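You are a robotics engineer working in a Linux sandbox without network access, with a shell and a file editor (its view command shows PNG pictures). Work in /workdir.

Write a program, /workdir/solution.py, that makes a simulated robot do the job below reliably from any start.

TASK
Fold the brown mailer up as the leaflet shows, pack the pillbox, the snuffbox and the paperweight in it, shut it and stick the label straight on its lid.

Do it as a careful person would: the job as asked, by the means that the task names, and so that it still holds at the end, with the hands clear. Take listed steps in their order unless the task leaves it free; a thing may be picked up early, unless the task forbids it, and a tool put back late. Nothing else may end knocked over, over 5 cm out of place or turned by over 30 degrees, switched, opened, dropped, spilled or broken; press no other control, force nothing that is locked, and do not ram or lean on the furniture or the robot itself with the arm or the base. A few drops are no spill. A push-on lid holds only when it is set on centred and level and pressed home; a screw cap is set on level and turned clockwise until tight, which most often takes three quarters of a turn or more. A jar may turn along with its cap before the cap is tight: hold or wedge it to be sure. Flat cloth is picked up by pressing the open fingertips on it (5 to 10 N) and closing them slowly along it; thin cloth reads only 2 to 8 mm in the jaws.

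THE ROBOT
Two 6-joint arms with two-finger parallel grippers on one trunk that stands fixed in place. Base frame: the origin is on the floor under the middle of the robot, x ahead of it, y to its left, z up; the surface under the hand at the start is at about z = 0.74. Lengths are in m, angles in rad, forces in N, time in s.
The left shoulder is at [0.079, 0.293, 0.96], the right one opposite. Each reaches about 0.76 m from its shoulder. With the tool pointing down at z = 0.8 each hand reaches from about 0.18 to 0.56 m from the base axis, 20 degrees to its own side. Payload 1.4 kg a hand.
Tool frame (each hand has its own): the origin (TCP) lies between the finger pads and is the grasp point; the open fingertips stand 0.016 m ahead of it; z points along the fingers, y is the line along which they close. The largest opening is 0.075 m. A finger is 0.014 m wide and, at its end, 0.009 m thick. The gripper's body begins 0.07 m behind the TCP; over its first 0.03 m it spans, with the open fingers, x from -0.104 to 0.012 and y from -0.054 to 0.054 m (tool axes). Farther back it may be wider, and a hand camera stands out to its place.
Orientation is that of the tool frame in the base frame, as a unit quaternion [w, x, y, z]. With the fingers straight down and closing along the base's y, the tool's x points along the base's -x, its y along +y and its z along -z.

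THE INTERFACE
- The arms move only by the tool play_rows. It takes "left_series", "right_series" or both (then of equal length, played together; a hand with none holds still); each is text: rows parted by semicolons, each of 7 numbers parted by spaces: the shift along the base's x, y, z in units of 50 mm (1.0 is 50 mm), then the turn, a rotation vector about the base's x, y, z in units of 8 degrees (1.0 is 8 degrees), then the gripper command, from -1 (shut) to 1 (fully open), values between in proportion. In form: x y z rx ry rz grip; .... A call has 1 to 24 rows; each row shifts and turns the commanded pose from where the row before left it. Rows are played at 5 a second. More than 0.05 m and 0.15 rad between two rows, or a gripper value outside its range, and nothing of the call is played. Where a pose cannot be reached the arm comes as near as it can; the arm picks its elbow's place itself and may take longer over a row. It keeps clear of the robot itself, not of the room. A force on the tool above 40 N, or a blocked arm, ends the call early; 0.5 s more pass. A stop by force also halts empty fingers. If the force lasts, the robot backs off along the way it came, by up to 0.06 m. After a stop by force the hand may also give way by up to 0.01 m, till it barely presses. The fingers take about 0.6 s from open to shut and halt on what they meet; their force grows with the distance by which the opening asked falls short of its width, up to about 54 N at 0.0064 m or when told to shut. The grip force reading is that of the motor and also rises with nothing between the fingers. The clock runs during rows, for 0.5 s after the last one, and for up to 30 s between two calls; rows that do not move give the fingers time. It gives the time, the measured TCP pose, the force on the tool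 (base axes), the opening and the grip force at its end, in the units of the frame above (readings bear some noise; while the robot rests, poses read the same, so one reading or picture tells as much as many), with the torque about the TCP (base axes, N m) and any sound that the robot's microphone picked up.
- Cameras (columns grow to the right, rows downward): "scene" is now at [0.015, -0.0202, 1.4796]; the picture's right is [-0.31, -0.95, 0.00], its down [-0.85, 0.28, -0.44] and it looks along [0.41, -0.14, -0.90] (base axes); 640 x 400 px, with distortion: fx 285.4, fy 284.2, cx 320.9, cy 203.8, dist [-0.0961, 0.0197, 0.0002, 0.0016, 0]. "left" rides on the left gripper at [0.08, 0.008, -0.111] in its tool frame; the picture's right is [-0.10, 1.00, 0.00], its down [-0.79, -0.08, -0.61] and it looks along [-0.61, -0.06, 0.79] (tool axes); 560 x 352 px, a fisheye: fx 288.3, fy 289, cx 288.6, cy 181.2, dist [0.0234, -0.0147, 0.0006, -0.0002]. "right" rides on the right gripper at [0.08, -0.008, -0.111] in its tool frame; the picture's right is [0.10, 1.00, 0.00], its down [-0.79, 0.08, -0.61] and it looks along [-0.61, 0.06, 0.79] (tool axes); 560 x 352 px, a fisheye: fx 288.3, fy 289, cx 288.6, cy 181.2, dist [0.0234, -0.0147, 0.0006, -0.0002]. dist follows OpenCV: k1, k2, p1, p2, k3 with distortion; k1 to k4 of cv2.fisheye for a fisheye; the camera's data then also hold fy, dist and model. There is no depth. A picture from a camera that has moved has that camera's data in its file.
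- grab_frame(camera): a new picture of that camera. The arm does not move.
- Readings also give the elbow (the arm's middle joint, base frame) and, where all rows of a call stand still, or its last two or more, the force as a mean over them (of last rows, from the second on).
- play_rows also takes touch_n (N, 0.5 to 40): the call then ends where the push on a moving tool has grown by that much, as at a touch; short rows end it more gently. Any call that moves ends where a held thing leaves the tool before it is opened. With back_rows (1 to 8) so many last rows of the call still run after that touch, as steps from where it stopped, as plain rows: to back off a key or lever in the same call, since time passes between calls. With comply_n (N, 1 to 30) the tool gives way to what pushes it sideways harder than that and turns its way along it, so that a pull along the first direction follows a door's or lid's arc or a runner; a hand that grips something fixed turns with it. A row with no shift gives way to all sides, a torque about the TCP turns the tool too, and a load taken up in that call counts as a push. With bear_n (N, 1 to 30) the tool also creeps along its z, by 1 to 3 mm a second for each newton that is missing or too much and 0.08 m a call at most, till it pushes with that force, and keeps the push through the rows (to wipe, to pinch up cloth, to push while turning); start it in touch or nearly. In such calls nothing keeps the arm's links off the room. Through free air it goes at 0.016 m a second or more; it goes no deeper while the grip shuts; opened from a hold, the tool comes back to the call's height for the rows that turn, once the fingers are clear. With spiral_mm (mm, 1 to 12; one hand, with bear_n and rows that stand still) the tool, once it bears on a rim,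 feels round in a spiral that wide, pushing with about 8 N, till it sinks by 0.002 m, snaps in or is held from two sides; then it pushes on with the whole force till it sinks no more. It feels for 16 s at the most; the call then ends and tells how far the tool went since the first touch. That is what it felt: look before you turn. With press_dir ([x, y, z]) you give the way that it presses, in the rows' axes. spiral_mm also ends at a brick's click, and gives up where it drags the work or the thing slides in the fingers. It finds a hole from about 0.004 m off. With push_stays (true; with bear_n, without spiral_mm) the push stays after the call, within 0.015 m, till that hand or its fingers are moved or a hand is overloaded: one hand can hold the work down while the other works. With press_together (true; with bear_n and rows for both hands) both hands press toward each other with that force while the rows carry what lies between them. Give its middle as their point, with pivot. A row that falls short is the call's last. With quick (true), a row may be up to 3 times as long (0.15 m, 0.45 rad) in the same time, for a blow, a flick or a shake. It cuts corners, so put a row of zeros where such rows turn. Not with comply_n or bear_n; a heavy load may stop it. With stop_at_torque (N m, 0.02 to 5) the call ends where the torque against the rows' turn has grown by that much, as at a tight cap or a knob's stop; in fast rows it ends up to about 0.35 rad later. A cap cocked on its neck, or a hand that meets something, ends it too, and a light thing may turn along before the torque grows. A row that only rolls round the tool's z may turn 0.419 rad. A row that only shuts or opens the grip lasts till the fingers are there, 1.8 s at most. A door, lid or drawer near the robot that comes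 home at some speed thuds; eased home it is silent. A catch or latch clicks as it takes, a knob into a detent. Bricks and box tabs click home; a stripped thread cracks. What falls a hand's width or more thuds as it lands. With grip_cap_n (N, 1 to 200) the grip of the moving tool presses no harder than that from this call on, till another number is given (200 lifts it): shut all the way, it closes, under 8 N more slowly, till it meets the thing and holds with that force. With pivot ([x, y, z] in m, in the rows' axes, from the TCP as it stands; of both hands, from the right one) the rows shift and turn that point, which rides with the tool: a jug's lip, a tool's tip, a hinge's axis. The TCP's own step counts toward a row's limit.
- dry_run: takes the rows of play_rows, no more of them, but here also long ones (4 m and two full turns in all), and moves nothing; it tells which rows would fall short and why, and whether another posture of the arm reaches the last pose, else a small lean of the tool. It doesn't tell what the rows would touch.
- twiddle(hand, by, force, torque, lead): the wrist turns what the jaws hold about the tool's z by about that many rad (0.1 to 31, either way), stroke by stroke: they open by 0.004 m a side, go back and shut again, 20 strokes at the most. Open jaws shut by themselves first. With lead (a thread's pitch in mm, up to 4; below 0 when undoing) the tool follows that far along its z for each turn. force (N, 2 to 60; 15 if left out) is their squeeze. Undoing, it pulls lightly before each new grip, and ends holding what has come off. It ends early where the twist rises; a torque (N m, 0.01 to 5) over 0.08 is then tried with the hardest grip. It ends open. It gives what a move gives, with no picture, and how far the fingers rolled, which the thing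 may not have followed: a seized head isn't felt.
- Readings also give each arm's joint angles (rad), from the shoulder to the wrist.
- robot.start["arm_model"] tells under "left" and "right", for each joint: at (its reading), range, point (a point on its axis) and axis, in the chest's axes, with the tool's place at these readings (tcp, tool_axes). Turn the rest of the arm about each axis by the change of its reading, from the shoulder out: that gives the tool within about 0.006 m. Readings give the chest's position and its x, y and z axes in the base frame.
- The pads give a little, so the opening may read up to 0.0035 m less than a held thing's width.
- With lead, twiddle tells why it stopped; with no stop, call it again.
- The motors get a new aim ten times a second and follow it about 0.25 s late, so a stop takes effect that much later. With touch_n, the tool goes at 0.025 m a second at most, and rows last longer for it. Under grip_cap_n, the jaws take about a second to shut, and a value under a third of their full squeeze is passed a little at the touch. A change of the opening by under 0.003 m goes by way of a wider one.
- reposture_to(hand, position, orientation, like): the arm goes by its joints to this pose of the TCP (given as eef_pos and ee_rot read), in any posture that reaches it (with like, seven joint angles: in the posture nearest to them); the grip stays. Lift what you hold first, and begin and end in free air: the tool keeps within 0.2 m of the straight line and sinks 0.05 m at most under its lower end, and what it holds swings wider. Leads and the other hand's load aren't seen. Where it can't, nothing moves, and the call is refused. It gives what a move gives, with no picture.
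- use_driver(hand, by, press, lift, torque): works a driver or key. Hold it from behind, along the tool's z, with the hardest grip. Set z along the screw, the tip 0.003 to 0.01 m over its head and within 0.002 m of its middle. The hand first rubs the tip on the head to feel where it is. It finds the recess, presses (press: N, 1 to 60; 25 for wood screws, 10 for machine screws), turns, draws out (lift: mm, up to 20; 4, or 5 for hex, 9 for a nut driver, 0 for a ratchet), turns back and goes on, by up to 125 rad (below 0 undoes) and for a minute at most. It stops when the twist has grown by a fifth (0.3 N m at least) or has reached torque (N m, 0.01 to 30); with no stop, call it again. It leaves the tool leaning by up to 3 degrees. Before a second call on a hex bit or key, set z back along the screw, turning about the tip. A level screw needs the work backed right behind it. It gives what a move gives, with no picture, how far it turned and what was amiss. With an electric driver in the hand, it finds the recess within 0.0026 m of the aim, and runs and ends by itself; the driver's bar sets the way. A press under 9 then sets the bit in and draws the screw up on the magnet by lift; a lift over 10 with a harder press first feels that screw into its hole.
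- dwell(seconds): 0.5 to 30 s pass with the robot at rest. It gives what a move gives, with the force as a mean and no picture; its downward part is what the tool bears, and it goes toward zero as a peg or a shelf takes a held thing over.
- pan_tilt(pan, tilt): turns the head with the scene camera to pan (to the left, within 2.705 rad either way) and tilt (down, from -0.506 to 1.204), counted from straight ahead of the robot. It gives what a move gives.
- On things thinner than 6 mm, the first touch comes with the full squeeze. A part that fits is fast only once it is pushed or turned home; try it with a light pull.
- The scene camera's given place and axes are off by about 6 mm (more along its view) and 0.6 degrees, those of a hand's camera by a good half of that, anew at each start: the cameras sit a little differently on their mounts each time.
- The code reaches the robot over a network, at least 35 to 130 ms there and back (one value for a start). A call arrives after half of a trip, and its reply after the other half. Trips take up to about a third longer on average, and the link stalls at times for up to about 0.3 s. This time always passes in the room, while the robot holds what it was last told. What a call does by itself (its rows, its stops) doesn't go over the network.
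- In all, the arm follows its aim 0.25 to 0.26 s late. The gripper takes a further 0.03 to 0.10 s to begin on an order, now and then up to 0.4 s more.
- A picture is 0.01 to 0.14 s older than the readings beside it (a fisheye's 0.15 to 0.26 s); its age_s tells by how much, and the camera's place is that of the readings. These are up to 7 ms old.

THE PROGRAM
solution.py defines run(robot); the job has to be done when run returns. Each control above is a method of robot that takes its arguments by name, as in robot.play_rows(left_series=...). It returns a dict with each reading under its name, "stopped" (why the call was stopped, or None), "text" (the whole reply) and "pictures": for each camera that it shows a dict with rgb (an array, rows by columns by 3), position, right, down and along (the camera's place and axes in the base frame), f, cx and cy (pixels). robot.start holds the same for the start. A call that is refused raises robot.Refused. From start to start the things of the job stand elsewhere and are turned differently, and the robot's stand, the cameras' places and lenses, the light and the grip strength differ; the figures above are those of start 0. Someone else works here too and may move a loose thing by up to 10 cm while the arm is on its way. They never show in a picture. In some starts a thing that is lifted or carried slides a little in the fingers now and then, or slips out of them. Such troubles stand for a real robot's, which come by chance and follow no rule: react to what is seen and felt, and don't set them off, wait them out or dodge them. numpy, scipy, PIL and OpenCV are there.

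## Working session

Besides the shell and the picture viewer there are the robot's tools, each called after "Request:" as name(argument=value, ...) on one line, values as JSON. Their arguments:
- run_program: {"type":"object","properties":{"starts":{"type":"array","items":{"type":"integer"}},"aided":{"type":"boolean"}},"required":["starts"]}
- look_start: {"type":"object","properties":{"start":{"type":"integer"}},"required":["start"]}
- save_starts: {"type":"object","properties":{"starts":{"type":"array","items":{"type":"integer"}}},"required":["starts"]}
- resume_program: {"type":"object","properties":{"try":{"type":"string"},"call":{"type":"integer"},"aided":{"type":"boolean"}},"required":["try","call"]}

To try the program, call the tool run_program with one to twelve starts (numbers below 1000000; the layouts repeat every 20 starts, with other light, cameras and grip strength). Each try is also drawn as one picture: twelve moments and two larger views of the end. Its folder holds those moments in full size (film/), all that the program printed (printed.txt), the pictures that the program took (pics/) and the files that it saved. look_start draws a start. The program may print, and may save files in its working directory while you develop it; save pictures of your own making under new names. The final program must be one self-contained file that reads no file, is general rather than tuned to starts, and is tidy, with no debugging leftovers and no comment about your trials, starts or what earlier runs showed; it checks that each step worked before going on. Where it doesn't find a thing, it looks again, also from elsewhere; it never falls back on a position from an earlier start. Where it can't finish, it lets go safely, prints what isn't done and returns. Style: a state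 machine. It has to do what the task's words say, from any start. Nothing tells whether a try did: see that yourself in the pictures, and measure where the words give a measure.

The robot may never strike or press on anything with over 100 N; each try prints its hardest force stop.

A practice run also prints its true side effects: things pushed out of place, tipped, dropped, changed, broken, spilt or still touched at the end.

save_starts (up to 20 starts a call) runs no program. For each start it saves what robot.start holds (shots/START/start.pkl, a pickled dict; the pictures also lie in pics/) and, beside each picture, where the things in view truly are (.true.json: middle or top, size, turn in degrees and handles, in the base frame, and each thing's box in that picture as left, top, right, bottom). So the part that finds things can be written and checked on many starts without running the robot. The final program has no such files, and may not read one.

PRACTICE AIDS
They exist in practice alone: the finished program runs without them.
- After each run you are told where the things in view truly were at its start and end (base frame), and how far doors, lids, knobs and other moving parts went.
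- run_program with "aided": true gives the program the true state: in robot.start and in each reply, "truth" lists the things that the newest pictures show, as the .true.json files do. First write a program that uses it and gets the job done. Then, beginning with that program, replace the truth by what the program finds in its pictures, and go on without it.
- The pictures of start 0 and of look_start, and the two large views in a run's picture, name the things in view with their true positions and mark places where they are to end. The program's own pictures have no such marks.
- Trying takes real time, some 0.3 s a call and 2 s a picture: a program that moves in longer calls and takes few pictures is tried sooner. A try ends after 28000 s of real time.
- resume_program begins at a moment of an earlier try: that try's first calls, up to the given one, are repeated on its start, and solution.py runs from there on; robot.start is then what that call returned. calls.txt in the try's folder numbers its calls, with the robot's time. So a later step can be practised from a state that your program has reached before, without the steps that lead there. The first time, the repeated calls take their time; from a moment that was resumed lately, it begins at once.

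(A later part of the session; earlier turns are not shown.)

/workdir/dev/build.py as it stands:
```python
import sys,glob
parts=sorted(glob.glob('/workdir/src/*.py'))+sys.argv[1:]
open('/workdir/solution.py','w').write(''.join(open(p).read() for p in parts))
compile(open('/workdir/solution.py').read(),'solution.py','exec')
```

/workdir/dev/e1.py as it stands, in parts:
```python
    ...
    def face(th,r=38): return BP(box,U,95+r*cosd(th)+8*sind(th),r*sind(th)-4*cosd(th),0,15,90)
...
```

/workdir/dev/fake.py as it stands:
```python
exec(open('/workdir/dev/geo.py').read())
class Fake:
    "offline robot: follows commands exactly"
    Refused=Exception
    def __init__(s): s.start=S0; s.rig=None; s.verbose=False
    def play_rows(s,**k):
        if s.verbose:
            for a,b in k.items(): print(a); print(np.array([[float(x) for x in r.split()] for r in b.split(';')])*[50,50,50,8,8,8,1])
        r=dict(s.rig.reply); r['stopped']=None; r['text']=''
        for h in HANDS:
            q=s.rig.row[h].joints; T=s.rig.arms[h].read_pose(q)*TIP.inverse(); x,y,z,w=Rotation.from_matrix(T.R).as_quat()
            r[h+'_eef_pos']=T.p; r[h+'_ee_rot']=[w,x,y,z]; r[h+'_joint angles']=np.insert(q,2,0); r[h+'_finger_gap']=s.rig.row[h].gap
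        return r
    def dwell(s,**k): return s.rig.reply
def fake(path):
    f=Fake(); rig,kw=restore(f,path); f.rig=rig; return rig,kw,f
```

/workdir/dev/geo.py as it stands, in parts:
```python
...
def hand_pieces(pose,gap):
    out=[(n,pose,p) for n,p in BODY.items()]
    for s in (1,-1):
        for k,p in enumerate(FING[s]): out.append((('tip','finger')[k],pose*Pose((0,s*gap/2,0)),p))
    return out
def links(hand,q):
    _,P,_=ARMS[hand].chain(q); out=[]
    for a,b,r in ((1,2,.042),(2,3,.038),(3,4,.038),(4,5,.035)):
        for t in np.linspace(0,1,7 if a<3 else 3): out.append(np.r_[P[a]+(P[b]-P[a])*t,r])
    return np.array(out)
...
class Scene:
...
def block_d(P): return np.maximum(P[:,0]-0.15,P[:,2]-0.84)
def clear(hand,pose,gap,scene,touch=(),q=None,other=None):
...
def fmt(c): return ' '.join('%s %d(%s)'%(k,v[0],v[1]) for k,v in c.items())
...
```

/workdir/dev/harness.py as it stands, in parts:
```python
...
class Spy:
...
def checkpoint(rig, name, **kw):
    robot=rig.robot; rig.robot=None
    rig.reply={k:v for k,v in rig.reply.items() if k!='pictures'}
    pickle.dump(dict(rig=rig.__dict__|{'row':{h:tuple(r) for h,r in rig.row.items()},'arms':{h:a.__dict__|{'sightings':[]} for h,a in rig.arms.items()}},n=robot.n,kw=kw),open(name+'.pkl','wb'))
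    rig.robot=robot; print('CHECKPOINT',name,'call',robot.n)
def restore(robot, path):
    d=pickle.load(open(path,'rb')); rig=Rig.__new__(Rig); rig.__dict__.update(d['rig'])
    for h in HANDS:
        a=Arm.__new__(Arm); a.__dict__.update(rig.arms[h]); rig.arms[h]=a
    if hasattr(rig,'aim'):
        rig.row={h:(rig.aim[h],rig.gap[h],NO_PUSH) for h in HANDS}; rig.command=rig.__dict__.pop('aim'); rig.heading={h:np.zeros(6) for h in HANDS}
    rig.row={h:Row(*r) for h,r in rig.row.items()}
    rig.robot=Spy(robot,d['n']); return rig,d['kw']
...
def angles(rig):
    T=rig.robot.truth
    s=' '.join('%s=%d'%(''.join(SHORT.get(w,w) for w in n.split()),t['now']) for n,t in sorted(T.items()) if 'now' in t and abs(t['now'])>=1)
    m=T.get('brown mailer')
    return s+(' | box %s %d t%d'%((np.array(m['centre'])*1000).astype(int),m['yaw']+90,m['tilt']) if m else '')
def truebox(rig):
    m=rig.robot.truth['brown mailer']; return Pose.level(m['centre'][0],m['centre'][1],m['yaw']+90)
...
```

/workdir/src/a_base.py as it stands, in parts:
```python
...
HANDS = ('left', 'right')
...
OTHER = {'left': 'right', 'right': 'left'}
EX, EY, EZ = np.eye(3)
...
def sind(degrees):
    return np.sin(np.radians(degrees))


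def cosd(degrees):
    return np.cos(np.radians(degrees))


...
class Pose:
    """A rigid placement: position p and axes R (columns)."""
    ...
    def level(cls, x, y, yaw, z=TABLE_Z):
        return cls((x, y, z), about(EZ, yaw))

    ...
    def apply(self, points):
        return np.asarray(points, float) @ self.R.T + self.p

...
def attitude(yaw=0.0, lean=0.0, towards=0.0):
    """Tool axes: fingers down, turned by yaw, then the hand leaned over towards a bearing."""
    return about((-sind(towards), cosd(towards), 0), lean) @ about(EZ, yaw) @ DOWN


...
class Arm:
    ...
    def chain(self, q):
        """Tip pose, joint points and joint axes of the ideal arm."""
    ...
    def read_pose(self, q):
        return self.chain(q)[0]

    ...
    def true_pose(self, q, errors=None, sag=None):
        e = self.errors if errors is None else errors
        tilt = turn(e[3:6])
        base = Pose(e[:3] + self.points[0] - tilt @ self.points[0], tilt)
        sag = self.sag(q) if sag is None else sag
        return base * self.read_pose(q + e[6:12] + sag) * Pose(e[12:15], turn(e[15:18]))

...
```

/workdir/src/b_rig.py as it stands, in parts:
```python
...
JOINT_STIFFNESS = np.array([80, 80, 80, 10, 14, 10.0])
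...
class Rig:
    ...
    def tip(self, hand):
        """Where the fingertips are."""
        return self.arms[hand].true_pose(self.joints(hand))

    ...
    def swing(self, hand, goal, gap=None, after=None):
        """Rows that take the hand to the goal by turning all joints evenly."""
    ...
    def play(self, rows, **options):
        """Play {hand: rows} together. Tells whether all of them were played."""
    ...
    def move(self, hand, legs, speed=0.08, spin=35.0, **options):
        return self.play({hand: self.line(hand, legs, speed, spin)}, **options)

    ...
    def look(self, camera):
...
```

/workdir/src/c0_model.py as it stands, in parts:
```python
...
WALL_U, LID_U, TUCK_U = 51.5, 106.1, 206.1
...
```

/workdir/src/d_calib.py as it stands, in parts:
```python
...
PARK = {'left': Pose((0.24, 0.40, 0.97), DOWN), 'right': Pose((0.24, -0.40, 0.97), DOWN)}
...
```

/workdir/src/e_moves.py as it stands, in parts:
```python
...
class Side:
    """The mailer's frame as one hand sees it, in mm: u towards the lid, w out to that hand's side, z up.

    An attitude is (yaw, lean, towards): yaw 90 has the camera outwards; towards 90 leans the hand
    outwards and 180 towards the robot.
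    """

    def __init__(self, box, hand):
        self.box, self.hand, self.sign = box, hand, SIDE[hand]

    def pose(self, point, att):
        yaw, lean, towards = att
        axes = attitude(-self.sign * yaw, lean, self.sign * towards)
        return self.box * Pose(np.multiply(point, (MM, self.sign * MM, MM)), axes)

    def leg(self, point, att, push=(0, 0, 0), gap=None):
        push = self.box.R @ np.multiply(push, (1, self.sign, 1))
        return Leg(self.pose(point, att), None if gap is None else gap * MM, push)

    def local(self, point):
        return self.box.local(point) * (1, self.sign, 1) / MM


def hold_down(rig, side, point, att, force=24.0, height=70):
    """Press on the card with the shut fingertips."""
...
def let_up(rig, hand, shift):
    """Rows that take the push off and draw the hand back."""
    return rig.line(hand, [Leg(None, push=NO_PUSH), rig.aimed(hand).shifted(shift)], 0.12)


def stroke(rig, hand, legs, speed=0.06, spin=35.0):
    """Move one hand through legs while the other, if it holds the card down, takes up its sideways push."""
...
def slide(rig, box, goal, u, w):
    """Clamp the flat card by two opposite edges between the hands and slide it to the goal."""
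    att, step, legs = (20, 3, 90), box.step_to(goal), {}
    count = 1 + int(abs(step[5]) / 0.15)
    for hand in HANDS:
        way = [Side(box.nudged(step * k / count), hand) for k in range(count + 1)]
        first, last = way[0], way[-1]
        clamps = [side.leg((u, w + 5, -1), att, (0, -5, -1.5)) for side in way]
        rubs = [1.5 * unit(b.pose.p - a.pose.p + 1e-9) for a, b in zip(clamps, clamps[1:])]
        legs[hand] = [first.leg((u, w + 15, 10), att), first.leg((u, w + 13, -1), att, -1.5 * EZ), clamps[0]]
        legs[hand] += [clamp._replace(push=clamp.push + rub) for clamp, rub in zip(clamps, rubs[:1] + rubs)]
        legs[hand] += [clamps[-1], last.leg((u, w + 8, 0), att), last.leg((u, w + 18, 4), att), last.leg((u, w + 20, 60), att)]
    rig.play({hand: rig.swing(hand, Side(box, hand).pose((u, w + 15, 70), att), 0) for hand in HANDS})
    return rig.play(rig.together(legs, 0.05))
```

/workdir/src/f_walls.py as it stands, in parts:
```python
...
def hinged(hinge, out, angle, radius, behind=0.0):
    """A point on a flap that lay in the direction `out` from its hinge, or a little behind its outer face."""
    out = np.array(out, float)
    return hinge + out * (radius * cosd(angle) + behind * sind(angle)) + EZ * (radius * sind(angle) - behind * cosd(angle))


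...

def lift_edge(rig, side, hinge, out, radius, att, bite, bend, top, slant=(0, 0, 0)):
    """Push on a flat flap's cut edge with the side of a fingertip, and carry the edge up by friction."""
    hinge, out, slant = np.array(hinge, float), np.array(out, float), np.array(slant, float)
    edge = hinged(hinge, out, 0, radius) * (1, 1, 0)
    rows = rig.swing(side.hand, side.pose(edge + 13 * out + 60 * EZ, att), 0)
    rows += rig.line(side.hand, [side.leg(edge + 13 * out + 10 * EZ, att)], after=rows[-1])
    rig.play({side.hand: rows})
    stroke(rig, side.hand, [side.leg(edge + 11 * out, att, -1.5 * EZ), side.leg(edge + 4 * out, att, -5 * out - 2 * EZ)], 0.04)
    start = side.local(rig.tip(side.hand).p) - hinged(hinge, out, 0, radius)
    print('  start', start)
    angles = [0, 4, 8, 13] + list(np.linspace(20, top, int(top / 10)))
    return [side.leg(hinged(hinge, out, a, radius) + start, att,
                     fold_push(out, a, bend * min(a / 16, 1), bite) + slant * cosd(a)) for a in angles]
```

View /workdir/runs/030_start16/film.png

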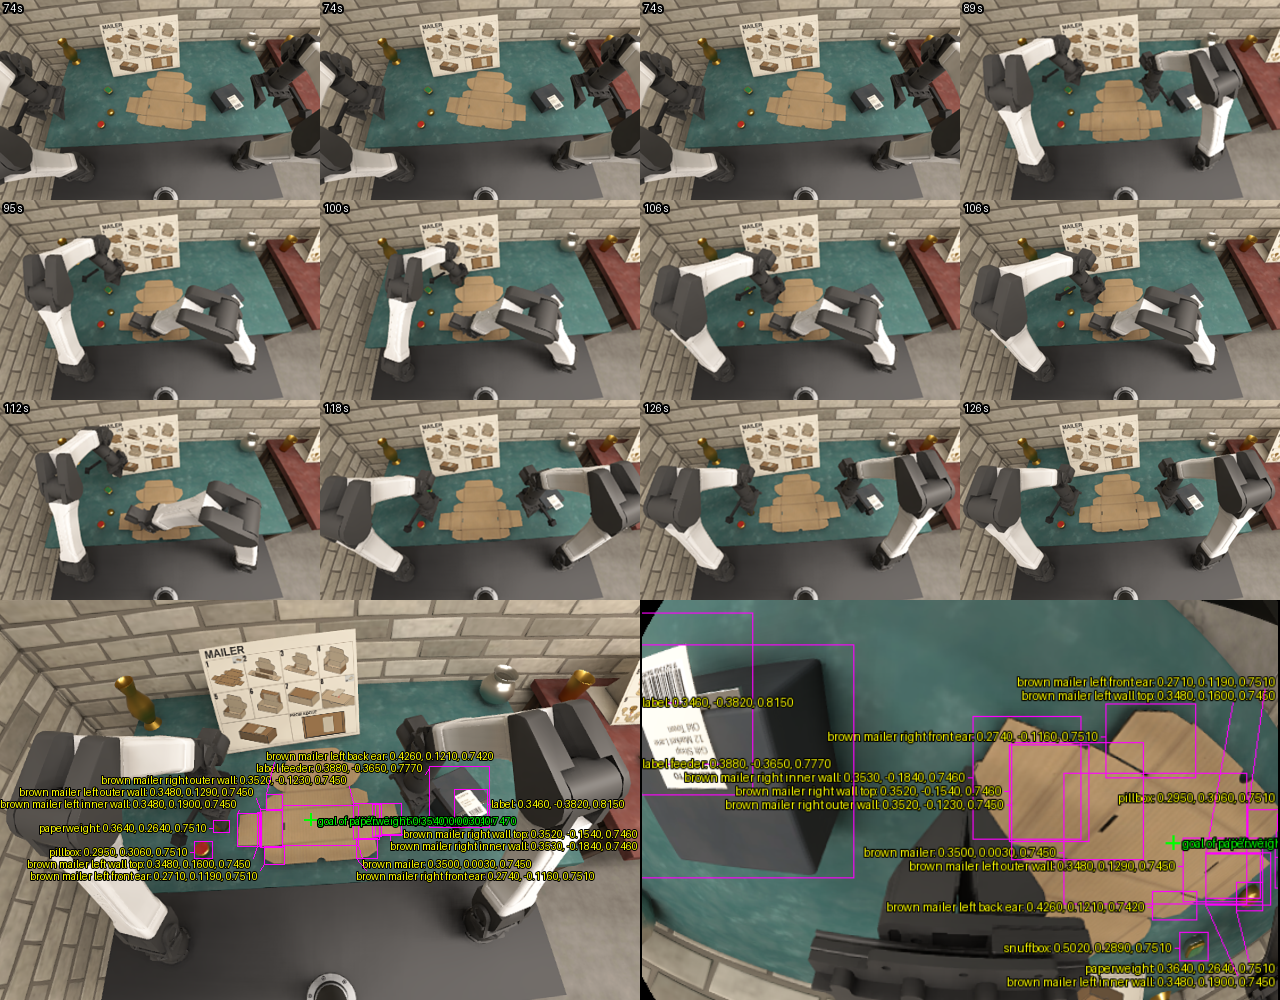

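```bash
cd /workdir && python3 - <<'EOF'
p='/workdir/src/e_moves.py'; s=open(p).read()
s=s.replace('''    An attitude is (yaw, lean, towards): yaw 90 has the camera outwards; towards 90 leans the hand
    outwards and 180 towards the robot.
''','''    An attitude is (yaw, lean along u, lean along w), in degrees; yaw 90 has the hand's camera outwards.
''')
s=s.replace('''        yaw, lean, towards = att
        axes = attitude(-self.sign * yaw, lean, self.sign * towards)
''','''        yaw, ahead, out = att
        axes = attitude(-self.sign * yaw, np.hypot(ahead, out), np.degrees(np.arctan2(self.sign * out, ahead)))
''')
s=s.replace("att, step, legs = (20, 3, 90)","att, step, legs = (20, 0, 3)")
open(p,'w').write(s)
p='/workdir/src/f_walls.py'; s=open(p).read()
s=s.replace("top, slant=(0, 0, 0))","top, slant=(0, 0, 0), roll=20)")
s=s.replace("return [side.leg(hinged(hinge, out, a, radius) + start, att,","return [side.leg(hinged(hinge, out, a, radius) + start, att + np.r_[0, out[:2]] * roll * min(a / 20, 1),")
open(p,'w').write(s)
EOF
cat > dev/e2.py <<'EOF'
def st(rig,box,tag):
    print(tag,*['%s %s'%(h[0],Side(box,h).local(rig.tip(h).p).round()) for h in HANDS],'|',angles(rig))
def run(robot):
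    rig,kw=restore(robot,'/workdir/runs/030_start16/p1.pkl'); box=kw['box']
    L,R=Side(box,'left'),Side(box,'right')
    rig.play({'left':rig.swing('left',L.pose((150,200,120),(72,0,25)))})
    rig.look('left')
    hold_down(rig,R,(0,0,3),(90,-30,5))
    att=(72,0,25)
    legs=lift_edge(rig,L,(WALL_U,104,1.4),EX,143,att,5,2.5,90,(0,-1.5,0))
    for part in (legs[:7],legs[7:10],legs[10:]):
        stroke(rig,'left',part); st(rig,box,'lift')
    rig.look('scene')
    hinge=np.array((WALL_U,104,1.4))
    stroke(rig,'left',[L.leg(hinged(hinge,EX,a,r),att) for a,r in ((75,146),(55,150),(40,160))]+[L.leg((190,190,130),att)],0.1); st(rig,box,'off')
    rig.play({'right':let_up(rig,'right',(0,0,0.06))})
    rig.play({h:rig.swing(h,PARK[h]) for h in HANDS}); rig.look('scene')
    slide(rig,truebox(rig),Pose.level(0.35,0,0),-25,214); box=truebox(rig); st(rig,box,'drag')
    checkpoint(rig,'p2',box=box)
EOF
python3 dev/build.py dev/harness.py dev/e2.py
```

```text
(no output)
```

Request:
resume_program(try="030_start16", call=57, aided=true)

```text
start 16: the program crashed; ended at 99 s after 5 calls; force stops 0; side effects: parcel box is still touched; parcel box left dust is still touched; picture: runs/031_start16/film.png
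truly, at the start (base frame, m): brown mailer middle [0.369, -0.034, 0.741], turned -101.0 degrees; pillbox middle [0.295, 0.306, 0.751], turned -124.0 degrees; brown mailer inside top [0.373, -0.035, 0.743], turned -101.0 degrees; snuffbox middle [0.502, 0.289, 0.751], turned -43.0 degrees; paperweight middle [0.364, 0.264, 0.751], turned -109.0 degrees; label middle [0.346, -0.382, 0.815], turned -68.0 degrees; label feeder middle [0.388, -0.365, 0.777], turned -68.0 degrees; brown mailer left front ear middle [0.316, 0.096, 0.741], turned to -0.0 degrees (shut 90.0, open 0.0); brown mailer left inner wall middle [0.406, 0.149, 0.741], turned to -0.0 degrees (shut 90.0, open 0.0); brown mailer left wall top middle [0.4, 0.12, 0.741], turned to -0.0 degrees (shut 90.0, open 0.0); brown mailer left outer wall middle [0.394, 0.09, 0.741], turned to -0.0 degrees (shut 90.0, open 0.0); brown mailer front wall middle [0.292, -0.018, 0.741], turned to 0.0 degrees (shut 90.0, open 0.0); brown mailer left back ear middle [0.469, 0.066, 0.741], turned to 0.0 degrees (shut 90.0, open 0.0); brown mailer right inner wall middle [0.333, -0.217, 0.741], turned to 0.0 degrees (shut 90.0, open 0.0); brown mailer back wall middle [0.447, -0.049, 0.741], turned to -0.0 degrees (shut 90.0, open 0.0); brown mailer right wall top middle [0.339, -0.188, 0.741], turned to -0.0 degrees (shut 90.0, open 0.0)
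truly, at the end (base frame, m): brown mailer middle [0.305, -0.001, 0.741], turned -91.0 degrees; pillbox middle [0.295, 0.306, 0.751], turned -124.0 degrees; brown mailer inside top [0.309, -0.001, 0.743], turned -91.0 degrees; snuffbox middle [0.502, 0.289, 0.751], turned -43.0 degrees; paperweight middle [0.364, 0.264, 0.751], turned -109.0 degrees; label middle [0.346, -0.382, 0.815], turned -68.0 degrees; brown mailer left lid wing middle [0.465, 0.102, 0.741], turned to -0.0 degrees (shut 90.0, open 0.0); brown mailer front wall middle [0.227, 0.001, 0.741], turned to 0.0 degrees (shut 90.0, open 0.0); brown mailer back wall middle [0.384, -0.003, 0.741], turned to 0.0 degrees (shut 90.0, open 0.0); brown mailer tuck flap middle [0.535, -0.007, 0.741], turned to 0.0 degrees (shut 90.0, open 0.0); brown mailer lid middle [0.462, -0.005, 0.741], turned to -0.0 degrees (shut 90.0, open 0.0); brown mailer left back ear middle [0.386, 0.115, 0.742], turned to 0.2 degrees (shut 90.0, open 0.0); brown mailer left outer wall middle [0.309, 0.125, 0.741], turned to 0.0 degrees (shut 90.0, open 0.0); brown mailer right outer wall middle [0.302, -0.127, 0.741], turned to 0.0 degrees (shut 90.0, open 0.0); brown mailer left front ear middle [0.231, 0.119, 0.741], turned to 0.0 degrees (shut 90.0, open 0.0); brown mailer right front ear middle [0.225, -0.116, 0.742], turned to 0.0 degrees (shut 90.0, open 0.0)
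truly, parts that move: brown mailer left front ear turns from 90 (shut) to 0 (open) degrees: -0 at the start, -0 to -0 on the way, 0 at the end; brown mailer left inner wall turns from 90 (shut) to 0 (open) degrees: -0 at the start, -0 to -0 on the way, -0 at the end; brown mailer left wall top turns from 90 (shut) to 0 (open) degrees: -0 at the start, -0 to -0 on the way, -0 at the end; brown mailer left outer wall turns from 90 (shut) to 0 (open) degrees: -0 at the start, -0 to -0 on the way, 0 at the end; brown mailer front wall turns from 90 (shut) to 0 (open) degrees: 0 at the start, 0 to 0 on the way, 0 at the end; brown mailer left back ear turns from 90 (shut) to 0 (open) degrees: 0 at the start, 0 to 0.2 on the way, 0.2 at the end; brown mailer right inner wall turns from 90 (shut) to 0 (open) degrees: 0 at the start, 0 to 0 on the way, -0 at the end; brown mailer back wall turns from 90 (shut) to 0 (open) degrees: -0 at the start, -0 to -0 on the way, 0 at the end
   [call 60] None ["right hand out of reach, approached as far as the arm can: row 24 (row 24: the arm would meet the robot's body; short by 0.005 m and 0.017 rad)"]
  start [ 4.2 -0.2  0.6]
Traceback (most recent call last):
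  File "solution.py", line 768, in run
    stroke(rig,'left',part); st(rig,box,'lift')
    ~~~~~~^^^^^^^^^^^^^^^^^
  File "solution.py", line 647, in stroke
    rows = {hand: rig.line(hand, legs, speed, spin)}
                  ~~~~~~~~^^^^^^^^^^^^^^^^^^^^^^^^^
  File "solution.py", line 354, in line
    raise Failure(f'the {hand} hand cannot reach {goal.p.round(3)}')
<run_path>.Failure: the left hand cannot reach [0.5 0.1 0.8]
```

```bash
cd /workdir && cat >> dev/fake.py <<'EOF'
def blockm(hand,q,gap):
    pose=ARMS[hand].read_pose(q); L=links(hand,q)
    return min(min((block_d(T.apply(p.pts)).min()*1000-12,n) for n,T,p in hand_pieces(pose,gap)),((block_d(L[7:,:3])-L[7:,3]).min()*1000-12,'link'))
SCENE=[None]; TOUCH=[()]
def watch(rig,every=2):
    "print worst margins of each play"
    orig=rig.play
    def play(rows,**k):
        n=max(len(r) for r in rows.values()); R={h:(rows[h]+[rows[h][-1]]*n)[:n] if h in rows else [rig.row[h]]*n for h in HANDS}
        W={}
        def note(k,v,i):
            if k not in W or v[0]<W[k][0]: W[k]=(v[0],'%s@%d/%d'%(v[1],i,n))
        for i in sorted(set(list(range(0,n,every))+[n-1])):
            C={}
            for h in HANDS:
                r=R[h][i]; tip,P,A=rig.arms[h].chain(r.joints); C[h]=r.joints+np.cross(A,tip.p-P)@r.push/JOINT_STIFFNESS
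            for h in rows:
                r=R[h][i]; lim=rig.arms[h].limits; m=np.minimum(C[h]-lim[:,0],lim[:,1]-C[h])
                note(h[0]+'.lim',(np.degrees(m.min()),'j%d'%(m.argmin()+1)),i); note(h[0]+'.block',blockm(h,C[h],r.gap),i)
                o=OTHER[h]; sc=SCENE[0](i/max(n-1,1)) if callable(SCENE[0]) else SCENE[0] or Scene(Pose.level(2,0,0),{})
                c,_=clear(h,rig.arms[h].true_pose(r.joints),r.gap,sc,TOUCH[0],r.joints)
                note(h[0]+'.table',c['table'],i)
                if SCENE[0]: note(h[0]+'.card',c['card'],i)
            c,_=clear('left',ARMS['left'].read_pose(C['left']),R['left'][i].gap,Scene(Pose.level(2,0,0),{}),(),C['left'],('right',ARMS['right'].read_pose(C['right']),R['right'][i].gap,C['right']))
            note('other',c['other'],i)
        import inspect; print('%-16s'%'<'.join(f.function[:9] for f in inspect.stack()[1:3]),fmt({k:v for k,v in W.items() if v[0]<(12 if 'lim' in k or 'card' in k else 25)}))
        return orig(rows,**k)
    rig.play=play
Spy.__getattr__=lambda s,name:getattr(s.r,name)
EOF
python3 - <<'EOF'
exec(open('/workdir/dev/fake.py').read())
rig,kw,f=fake('/workdir/runs/030_start16/p1.pkl'); watch(rig); box=kw['box']
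L,R=Side(box,'left'),Side(box,'right')
hold_down(rig,R,(0,0,3),(90,-30,5))
hold_down(rig,R,(0,0,3),(90,-12,15))
for att,roll in (((72,-12,25),20),((72,-15,25),20),((72,-12,30),22),((20,-12,10),15)):
  try:
    legs=lift_edge(rig,L,(WALL_U,104,1.4),EX,143,att,5,2.5,80,(0,-1.5,0),roll)
    stroke(rig,'left',legs)
  except Failure as e: print(e)
EOF
```

```text
hold_down<<module> r.block 3(body@23/24) other 19(body@16/24)
hold_down<<module> other 18(body@0/16)
lift_edge<<module> 
stroke<lift_edge 
  start [ 4.  -0.  -1.4]
stroke<<module>  
lift_edge<<module> 
stroke<lift_edge 
  start [ 4.  -0.  -1.4]
stroke<<module>  
lift_edge<<module> 
stroke<lift_edge 
  start [ 4.  -0.  -1.4]
stroke<<module>  
lift_edge<<module> 
stroke<lift_edge 
  start [ 4.  -0.  -1.4]
stroke<<module>  l.lim 8(j4@8/21)
```

```bash
cd /workdir && sed -i 's/\*1000-12,/*1000-20,/g' dev/fake.py && sed -i 's/(90,-30,5))/(90,-12,15))/; s/att=(72,0,25)/att=(72,-12,25)/; s/5,2.5,90,/5,2.5,80,/; s/legs\[7:10\],legs\[10:\]/legs[7:]/; s/((75,146),(55,150),(40,160))/((65,146),(50,150),(35,160))/' dev/e2.py && python3 dev/build.py dev/harness.py dev/e2.py
```

```text
(no output)
```

Request:
resume_program(try="030_start16", call=57, aided=true)

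```text
start 16: the program ran to its end; ended at 124 s after 15 calls; force stops 0; side effects: none; picture: runs/032_start16/film.png
truly, at the start (base frame, m): brown mailer middle [0.369, -0.034, 0.741], turned -101.0 degrees; pillbox middle [0.295, 0.306, 0.751], turned -124.0 degrees; brown mailer inside top [0.373, -0.035, 0.743], turned -101.0 degrees; snuffbox middle [0.502, 0.289, 0.751], turned -43.0 degrees; paperweight middle [0.364, 0.264, 0.751], turned -109.0 degrees; label middle [0.346, -0.382, 0.815], turned -68.0 degrees; label feeder middle [0.388, -0.365, 0.777], turned -68.0 degrees; brown mailer left front ear middle [0.316, 0.096, 0.741], turned to -0.0 degrees (shut 90.0, open 0.0); brown mailer left inner wall middle [0.406, 0.149, 0.741], turned to -0.0 degrees (shut 90.0, open 0.0); brown mailer left wall top middle [0.4, 0.12, 0.741], turned to -0.0 degrees (shut 90.0, open 0.0); brown mailer left outer wall middle [0.394, 0.09, 0.741], turned to -0.0 degrees (shut 90.0, open 0.0); brown mailer front wall middle [0.292, -0.018, 0.741], turned to 0.0 degrees (shut 90.0, open 0.0); brown mailer left back ear middle [0.469, 0.066, 0.741], turned to 0.0 degrees (shut 90.0, open 0.0); brown mailer right inner wall middle [0.333, -0.217, 0.741], turned to 0.0 degrees (shut 90.0, open 0.0); brown mailer back wall middle [0.447, -0.049, 0.741], turned to -0.0 degrees (shut 90.0, open 0.0); brown mailer right wall top middle [0.339, -0.188, 0.741], turned to -0.0 degrees (shut 90.0, open 0.0)
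truly, at the end (base frame, m): brown mailer middle [0.345, 0.0, 0.751], turned -91.0 degrees; pillbox middle [0.295, 0.306, 0.751], turned -124.0 degrees; brown mailer inside top [0.349, 0.0, 0.751], turned -91.0 degrees; snuffbox middle [0.502, 0.289, 0.751], turned -43.0 degrees; paperweight middle [0.364, 0.264, 0.751], turned -109.0 degrees; label middle [0.346, -0.382, 0.815], turned -68.0 degrees; brown mailer right inner wall middle [0.341, -0.187, 0.751], turned to -0.1 degrees (shut 90.0, open 0.0); brown mailer left inner wall middle [0.35, 0.187, 0.751], turned to -0.0 degrees (shut 90.0, open 0.0); brown mailer right wall top middle [0.342, -0.157, 0.751], turned to -0.1 degrees (shut 90.0, open 0.0); brown mailer left wall top middle [0.349, 0.157, 0.751], turned to -0.0 degrees (shut 90.0, open 0.0); brown mailer right outer wall middle [0.342, -0.126, 0.751], turned to 0.2 degrees (shut 90.0, open 0.0); brown mailer left outer wall middle [0.348, 0.126, 0.751], turned to 0.0 degrees (shut 90.0, open 0.0); brown mailer left front ear middle [0.272, 0.119, 0.764], turned to 0.0 degrees (shut 90.0, open 0.0); brown mailer right front ear middle [0.266, -0.115, 0.764], turned to 0.0 degrees (shut 90.0, open 0.0); label feeder middle [0.388, -0.365, 0.777], turned -68.0 degrees; brown mailer right back ear middle [0.419, -0.119, 0.742], turned to 0.1 degrees (shut 90.0, open 0.0)
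truly, parts that move: brown mailer left front ear turns from 90 (shut) to 0 (open) degrees: -0 at the start, -0 to -0 on the way, 0 at the end; brown mailer left inner wall turns from 90 (shut) to 0 (open) degrees: -0 at the start, -0 to -0 on the way, -0 at the end; brown mailer left wall top turns from 90 (shut) to 0 (open) degrees: -0 at the start, -0 to -0 on the way, -0 at the end; brown mailer left outer wall turns from 90 (shut) to 0 (open) degrees: -0 at the start, -0 to -0 on the way, 0 at the end; brown mailer front wall turns from 90 (shut) to 0 (open) degrees: 0 at the start, 0 to 0 on the way, 0 at the end; brown mailer left back ear turns from 90 (shut) to 0 (open) degrees: 0 at the start, 0 to 0.2 on the way, 0.2 at the end; brown mailer right inner wall turns from 90 (shut) to 0 (open) degrees: 0 at the start, -0.1 to 0 on the way, -0.1 at the end; brown mailer back wall turns from 90 (shut) to 0 (open) degrees: -0 at the start, -0 to 27.9 on the way, 10.7 at the end
  start [ 3.9  0.3 -0.6]
lift l [168. 103.  86.] r [-1.  1.  0.] | B=27 Llidw=11 lid=13 | box [305  -1 741] -1 t0
lift l [ 53. 110. 130.] r [-2.  3. -0.] | B=10 | box [305  -1 741] -1 t0
off l [189. 192. 128.] r [-4.  5. -1.] | B=10 | box [305  -1 741] -1 t0
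drag l [-25. 236.  59.] r [-18. 235.  59.] |  | box [345   0 751] -1 t10
CHECKPOINT p2 call 72
```

```bash
cd /workdir
cat > src/f_walls.py <<'EOF'


# ------------------------------------------------- front and back walls

class Flap:
    """A flap with a level hinge, in a Side's terms: it lay flat in the direction `out` from the point `hinge`."""

    def __init__(self, hinge, out, radius):
        self.hinge, self.out, self.radius = np.array(hinge, float), np.array(out, float), radius

    def radial(self, angle):
        return self.out * cosd(angle) + EZ * sind(angle)

    def point(self, angle, radius=None, behind=0.0):
        """A point on the flap, by default on its edge, or a little behind its outer face."""
        return self.hinge + (radius or self.radius) * self.radial(angle) - behind * self.radial(angle + 90)

    def push(self, angle, bend, bite=0.0):
        """A force from its parts round the hinge and towards it."""
        return bend * self.radial(angle + 90) - bite * self.radial(angle)


def lift_edge(rig, side, flap, att, bite, bend, top, rest=0.0, roll=15, slant=0.0):
    """Push on a flap's cut edge with the side of a fingertip, carry the edge up by friction, and let it back."""
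    foot, att = flap.point(rest) * (1, 1, 0) - EZ, np.array(att, float)
    stroke(rig, side.hand, [side.leg(foot + 15 * flap.out + 10 * EZ, att), side.leg(foot + 12 * flap.out, att, -1.5 * EZ),
                            side.leg(foot + 4 * flap.out, att, -5 * flap.out - 1.5 * EZ)], 0.05)
    offset = side.local(rig.tip(side.hand).p) - flap.point(rest)
    print('  start', offset)
    angles = np.r_[rest + np.array([0, 4, 8, 13]), np.linspace(rest + 20, top, int((top - rest) / 10))]
    legs = []
    for angle in angles:
        share = min((angle - rest) / 16, 1)
        push = flap.push(angle, bend * share, bite) + slant * cosd(angle) * EY
        legs.append(side.leg(flap.point(angle) + offset, att + np.r_[0, flap.out[:2]] * roll * share, push))
    stroke(rig, side.hand, legs)
    print('  top', side.local(rig.tip(side.hand).p), globals()['angles'](rig))
    back = np.linspace(top, 0.45 * top, 4)
    legs = [side.leg(flap.point(angle) + offset + k * 4 * flap.out, att) for k, angle in enumerate(back)]
    stroke(rig, side.hand, legs + [side.leg(flap.point(back[-1]) + offset + 28 * flap.out, att)], 0.1)
EOF
cat > dev/e2.py <<'EOF'
def st(rig,box,tag):
    print(tag,*['%s %s'%(h[0],Side(box,h).local(rig.tip(h).p).round()) for h in HANDS],'|',angles(rig))
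def run(robot):
    rig,kw=restore(robot,'/workdir/runs/030_start16/p1.pkl'); box=kw['box']
    L,R=Side(box,'left'),Side(box,'right')
    att=(72,-10,25)
    rig.play({'left':rig.swing('left',L.pose((150,200,120),att),0)})
    rig.look('left')
    rig.play({'left':rig.swing('left',L.pose((212,104,60),att))})
    hold_down(rig,R,(0,0,3),(90,-12,15))
    flap=Flap((WALL_U,104,1.4),EX,143)
    lift_edge(rig,L,flap,att,6,2.5,36,slant=-1.5); st(rig,box,'off')
    lift_edge(rig,L,flap,att,4,2.5,90,10,slant=-1.2); st(rig,box,'off')
    rig.move('left',[L.pose((190,190,130),att)])
    rig.play({'right':let_up(rig,'right',(0,0,0.06))})
    rig.play({h:rig.swing(h,PARK[h]) for h in HANDS}); rig.look('scene')
    slide(rig,truebox(rig),Pose.level(0.35,0,0),-25,214); box=truebox(rig); st(rig,box,'drag')
    checkpoint(rig,'p2',box=box)
EOF
python3 dev/build.py dev/harness.py dev/e2.py
```

```text
(no output)
```

Request:
resume_program(try="030_start16", call=57, aided=true)

```text
start 16: the program ran to its end; ended at 134 s after 17 calls; force stops 0; side effects: none; picture: runs/033_start16/film.png
truly, at the start (base frame, m): brown mailer middle [0.369, -0.034, 0.741], turned -101.0 degrees; pillbox middle [0.295, 0.306, 0.751], turned -124.0 degrees; brown mailer inside top [0.373, -0.035, 0.743], turned -101.0 degrees; snuffbox middle [0.502, 0.289, 0.751], turned -43.0 degrees; paperweight middle [0.364, 0.264, 0.751], turned -109.0 degrees; label middle [0.346, -0.382, 0.815], turned -68.0 degrees; label feeder middle [0.388, -0.365, 0.777], turned -68.0 degrees; brown mailer left front ear middle [0.316, 0.096, 0.741], turned to -0.0 degrees (shut 90.0, open 0.0); brown mailer left inner wall middle [0.406, 0.149, 0.741], turned to -0.0 degrees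 (shut 90.0, open 0.0); brown mailer left wall top middle [0.4, 0.12, 0.741], turned to -0.0 degrees (shut 90.0, open 0.0); brown mailer left outer wall middle [0.394, 0.09, 0.741], turned to -0.0 degrees (shut 90.0, open 0.0); brown mailer front wall middle [0.292, -0.018, 0.741], turned to 0.0 degrees (shut 90.0, open 0.0); brown mailer left back ear middle [0.469, 0.066, 0.741], turned to 0.0 degrees (shut 90.0, open 0.0); brown mailer right inner wall middle [0.333, -0.217, 0.741], turned to 0.0 degrees (shut 90.0, open 0.0); brown mailer back wall middle [0.447, -0.049, 0.741], turned to -0.0 degrees (shut 90.0, open 0.0); brown mailer right wall top middle [0.339, -0.188, 0.741], turned to -0.0 degrees (shut 90.0, open 0.0)
truly, at the end (base frame, m): brown mailer middle [0.347, 0.0, 0.741], turned -90.0 degrees; pillbox middle [0.295, 0.306, 0.751], turned -124.0 degrees; brown mailer inside top [0.351, 0.0, 0.743], turned -90.0 degrees; snuffbox middle [0.502, 0.289, 0.751], turned -43.0 degrees; paperweight middle [0.364, 0.264, 0.751], turned -109.0 degrees; label middle [0.346, -0.382, 0.815], turned -68.0 degrees; brown mailer left inner wall middle [0.349, 0.187, 0.742], turned to -0.0 degrees (shut 90.0, open 0.0); brown mailer right inner wall middle [0.346, -0.187, 0.742], turned to -0.0 degrees (shut 90.0, open 0.0); brown mailer left wall top middle [0.348, 0.157, 0.742], turned to -0.1 degrees (shut 90.0, open 0.0); brown mailer right wall top middle [0.346, -0.157, 0.742], turned to -0.1 degrees (shut 90.0, open 0.0); brown mailer left outer wall middle [0.348, 0.126, 0.742], turned to 0.5 degrees (shut 90.0, open 0.0); brown mailer right outer wall middle [0.346, -0.126, 0.742], turned to 0.1 degrees (shut 90.0, open 0.0); brown mailer left front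 ear middle [0.27, 0.118, 0.742], turned to 0.0 degrees (shut 90.0, open 0.0); label feeder middle [0.388, -0.365, 0.777], turned -68.0 degrees; brown mailer right front ear middle [0.269, -0.117, 0.742], turned to 0.0 degrees (shut 90.0, open 0.0); brown mailer right back ear middle [0.421, -0.118, 0.753], turned to 0.1 degrees (shut 90.0, open 0.0)
truly, parts that move: brown mailer left front ear turns from 90 (shut) to 0 (open) degrees: -0 at the start, -0 to -0 on the way, 0 at the end; brown mailer left inner wall turns from 90 (shut) to 0 (open) degrees: -0 at the start, -0 to -0 on the way, -0 at the end; brown mailer left wall top turns from 90 (shut) to 0 (open) degrees: -0 at the start, -0.1 to -0 on the way, -0.1 at the end; brown mailer left outer wall turns from 90 (shut) to 0 (open) degrees: -0 at the start, -0 to 0.5 on the way, 0.5 at the end; brown mailer front wall turns from 90 (shut) to 0 (open) degrees: 0 at the start, 0 to 0 on the way, 0 at the end; brown mailer left back ear turns from 90 (shut) to 0 (open) degrees: 0 at the start, 0 to 0.2 on the way, 0.2 at the end; brown mailer right inner wall turns from 90 (shut) to 0 (open) degrees: 0 at the start, 0 to 0 on the way, -0 at the end; brown mailer back wall turns from 90 (shut) to 0 (open) degrees: -0 at the start, -0 to 66 on the way, 29.2 at the end
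  start [ 4.2 -0.  -0.4]
  top [168.9 102.7  84.2] B=26 Llidw=12 lid=13 | box [305  -1 741] -1 t0
off l [221. 105.  42.] r [-5.  5. -1.] | B=6 lid=-1 | box [305  -1 741] -1 t0
  start [  7.1  -0.1 -25.1]
  top [ 95.4 103.5 126.2] B=66 Llidw=42 lid=4 tuck=-12 | box [305  -1 741] -1 t0
off l [195. 105.  69.] r [-5.  5. -1.] | B=29 Llidw=18 tuck=-1 | box [305  -1 741] -1 t0
drag l [-24. 236.  58.] r [-23. 237.  59.] |  | box [347   0 741] 0 t0
CHECKPOINT p2 call 74
```

```bash
cd /workdir && sed -i 's/att=(72,-10,25)/att=(-45,-12,15)/' dev/e2.py && python3 - <<'EOF'
exec(open('/workdir/dev/fake.py').read())
rig,kw,f=fake('/workdir/runs/030_start16/p1.pkl'); watch(rig); box=kw['box']
L,R=Side(box,'left'),Side(box,'right')
att=(-45,-12,15)
rig.play({'left':rig.swing('left',L.pose((212,104,60),att),0)})
hold_down(rig,R,(0,0,3),(90,-12,15))
flap=Flap((WALL_U,104,1.4),EX,143)
lift_edge(rig,L,flap,att,6,2.5,36,slant=-1.5)
lift_edge(rig,L,flap,att,4,2.5,90,10,slant=-1.2)
EOF
python3 dev/build.py dev/harness.py dev/e2.py
```

```text
<module>         
hold_down<<module> r.block 22(body@22/23)
stroke<lift_edge r.block 22(body@0/10)
  start [ 4.  -0.  -2.4]
stroke<lift_edge 
  top [171.2 104.   83.1] 
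stroke<lift_edge r.block 22(body@2/7)
stroke<lift_edge r.block 22(body@0/8)
  start [  4.   -0.  -27.2]
stroke<lift_edge 
  top [ 55.5 104.  117.2] 
stroke<lift_edge r.block 22(body@2/13)
```

Request:
resume_program(try="030_start16", call=57, aided=true)

```text
start 16: the program ran to its end; ended at 134 s after 17 calls; force stops 0; side effects: none; picture: runs/034_start16/film.png
truly, at the start (base frame, m): brown mailer middle [0.369, -0.034, 0.741], turned -101.0 degrees; pillbox middle [0.295, 0.306, 0.751], turned -124.0 degrees; brown mailer inside top [0.373, -0.035, 0.743], turned -101.0 degrees; snuffbox middle [0.502, 0.289, 0.751], turned -43.0 degrees; paperweight middle [0.364, 0.264, 0.751], turned -109.0 degrees; label middle [0.346, -0.382, 0.815], turned -68.0 degrees; label feeder middle [0.388, -0.365, 0.777], turned -68.0 degrees; brown mailer left front ear middle [0.316, 0.096, 0.741], turned to -0.0 degrees (shut 90.0, open 0.0); brown mailer left inner wall middle [0.406, 0.149, 0.741], turned to -0.0 degrees (shut 90.0, open 0.0); brown mailer left wall top middle [0.4, 0.12, 0.741], turned to -0.0 degrees (shut 90.0, open 0.0); brown mailer left outer wall middle [0.394, 0.09, 0.741], turned to -0.0 degrees (shut 90.0, open 0.0); brown mailer front wall middle [0.292, -0.018, 0.741], turned to 0.0 degrees (shut 90.0, open 0.0); brown mailer left back ear middle [0.469, 0.066, 0.741], turned to 0.0 degrees (shut 90.0, open 0.0); brown mailer right inner wall middle [0.333, -0.217, 0.741], turned to 0.0 degrees (shut 90.0, open 0.0); brown mailer back wall middle [0.447, -0.049, 0.741], turned to -0.0 degrees (shut 90.0, open 0.0); brown mailer right wall top middle [0.339, -0.188, 0.741], turned to -0.0 degrees (shut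 90.0, open 0.0)
truly, at the end (base frame, m): brown mailer middle [0.347, 0.0, 0.741], turned -91.0 degrees; pillbox middle [0.295, 0.306, 0.751], turned -124.0 degrees; brown mailer inside top [0.351, -0.001, 0.743], turned -91.0 degrees; snuffbox middle [0.502, 0.289, 0.751], turned -43.0 degrees; paperweight middle [0.364, 0.264, 0.751], turned -109.0 degrees; label middle [0.346, -0.382, 0.815], turned -68.0 degrees; brown mailer right inner wall middle [0.344, -0.187, 0.742], turned to -0.1 degrees (shut 90.0, open 0.0); brown mailer left inner wall middle [0.35, 0.186, 0.742], turned to -0.0 degrees (shut 90.0, open 0.0); brown mailer right wall top middle [0.345, -0.157, 0.742], turned to -0.1 degrees (shut 90.0, open 0.0); brown mailer left wall top middle [0.35, 0.156, 0.742], turned to -0.0 degrees (shut 90.0, open 0.0); brown mailer right outer wall middle [0.345, -0.126, 0.742], turned to 0.1 degrees (shut 90.0, open 0.0); brown mailer left outer wall middle [0.349, 0.126, 0.742], turned to 0.1 degrees (shut 90.0, open 0.0); brown mailer left front ear middle [0.271, 0.118, 0.742], turned to 0.0 degrees (shut 90.0, open 0.0); brown mailer right front ear middle [0.268, -0.117, 0.742], turned to 0.0 degrees (shut 90.0, open 0.0); label feeder middle [0.388, -0.365, 0.777], turned -68.0 degrees; brown mailer right back ear middle [0.419, -0.119, 0.756], turned to 0.1 degrees (shut 90.0, open 0.0)
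truly, parts that move: brown mailer left front ear turns from 90 (shut) to 0 (open) degrees: -0 at the start, -0 to -0 on the way, 0 at the end; brown mailer left inner wall turns from 90 (shut) to 0 (open) degrees: -0 at the start, -0 to -0 on the way, -0 at the end; brown mailer left wall top turns from 90 (shut) to 0 (open) degrees: -0 at the start, -0 to -0 on the way, -0 at the end; brown mailer left outer wall turns from 90 (shut) to 0 (open) degrees: -0 at the start, -0 to 0.1 on the way, 0.1 at the end; brown mailer front wall turns from 90 (shut) to 0 (open) degrees: 0 at the start, 0 to 0 on the way, 0 at the end; brown mailer left back ear turns from 90 (shut) to 0 (open) degrees: 0 at the start, 0 to 0.2 on the way, 0.2 at the end; brown mailer right inner wall turns from 90 (shut) to 0 (open) degrees: 0 at the start, -0.1 to 0 on the way, -0.1 at the end; brown mailer back wall turns from 90 (shut) to 0 (open) degrees: -0 at the start, -0 to 80.5 on the way, 36.1 at the end
  start [ 4.6 -0.  -0.2]
  top [169.4 102.8  84.3] B=26 Llidw=12 lid=13 | box [305  -1 741] -1 t0
off l [222. 103.  42.] r [-5.  5. -1.] | B=6 lid=-1 | box [305  -1 741] -1 t0
  start [  7.7  -0.9 -24.9]
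  top [ 61.4 103.9 126.2] B=80 Llidw=12 lid=12 | box [305  -1 741] -1 t0
   [call 67] None ['the right forearm leant on something, up to 5 N']
off l [196. 104.  70.] r [-4.  5. -1.] | B=36 Llidw=2 | box [305  -1 741] -1 t0
drag l [-27. 236.  60.] r [-20. 236.  59.] |  | box [347   0 741] -1 t0
CHECKPOINT p2 call 74
```

```bash
cd /workdir && python3 - <<'EOF'
exec(open('/workdir/dev/fake.py').read())
box=Pose.level(0.305,0,-1);L,R=Side(box,'left'),Side(box,'right')
sc=Scene(box,{'back':80,'lid':12,'left wing':12})
for hatt in ((90,-12,15),(90,-18,25),(60,-15,25)):
  hp=R.pose((-4,5,0),hatt); c,hq=clear('right',hp,0,sc); print(fmt(c)); print((box.local(ARMS['right'].chain(hq)[1])*1000).round())
  wp=L.pose((61,104,126),(-45,3,15)); c,q=clear('left',wp,0,sc,('left wing',),other=('right',hp,0,hq)); print(fmt(c))
print((box.local(ARMS['left'].chain(q)[1])*1000).round())
EOF
python3 - <<'EOF'
import cv2,glob,numpy as np
f=sorted(glob.glob('/workdir/runs/034_start16/film/*.png')); print(f)
cv2.imwrite('/workdir/v/a.png',np.hstack([cv2.resize(cv2.imread(x)[20:330,80:560],None,fx=1.4,fy=1.4) for x in f[6:8]]))
EOF
```

```text
reach 55(j3) card 23(body/lid) table 67(body) block 60(body)
[[-240. -304.  179.]
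 [-229. -288.  220.]
 [-149. -169.  442.]
 [ -56.  -29.  253.]
 [ -22.   22.  196.]
 [ -35.   -0.  150.]]
reach 35(j4) card 5(tip/lid) table 178(body) block 134(cam) other 19(olink)
reach 41(j3) card 28(body/lid) table 45(cam) block 46(body)
[[-240. -304.  179.]
 [-228. -288.  220.]
 [-158. -183.  452.]
 [ -83.  -72.  238.]
 [ -43.  -13.  195.]
 [ -51.  -26.  145.]]
reach 35(j4) card 5(tip/lid) table 178(body) block 134(cam) other 50(tip)
reach 45(j3) card -6(body/lid) table 46(cam) block 38(cam)
[[-240. -304.  179.]
 [-227. -289.  220.]
 [-146. -189.  451.]
 [ -53.  -76.  245.]
 [  -9.  -21.  200.]
 [ -22.  -33.  150.]]
reach 35(j4) card 5(tip/lid) table 178(body) block 134(cam) other 42(tip)
[[-250.  296.  179.]
 [-231.  289.  220.]
 [-124.  254.  459.]
 [  99.  182.  366.]
 [ 139.  169.  293.]
 [ 100.  172.  258.]]
['/workdir/runs/034_start16/film/00_74s.png', '/workdir/runs/034_start16/film/01_84s.png', '/workdir/runs/034_start16/film/02_90s.png', '/workdir/runs/034_start16/film/03_90s.png', '/workdir/runs/034_start16/film/04_96s.png', '/workdir/runs/034_start16/film/05_102s.png', '/workdir/runs/034_start16/film/06_112s.png', '/workdir/runs/034_start16/film/07_120s.png', '/workdir/runs/034_start16/film/08_124s.png', '/workdir/runs/034_start16/film/09_124s.png', '/workdir/runs/034_start16/film/10_132s.png', '/workdir/runs/034_start16/film/11_134s.png']
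```

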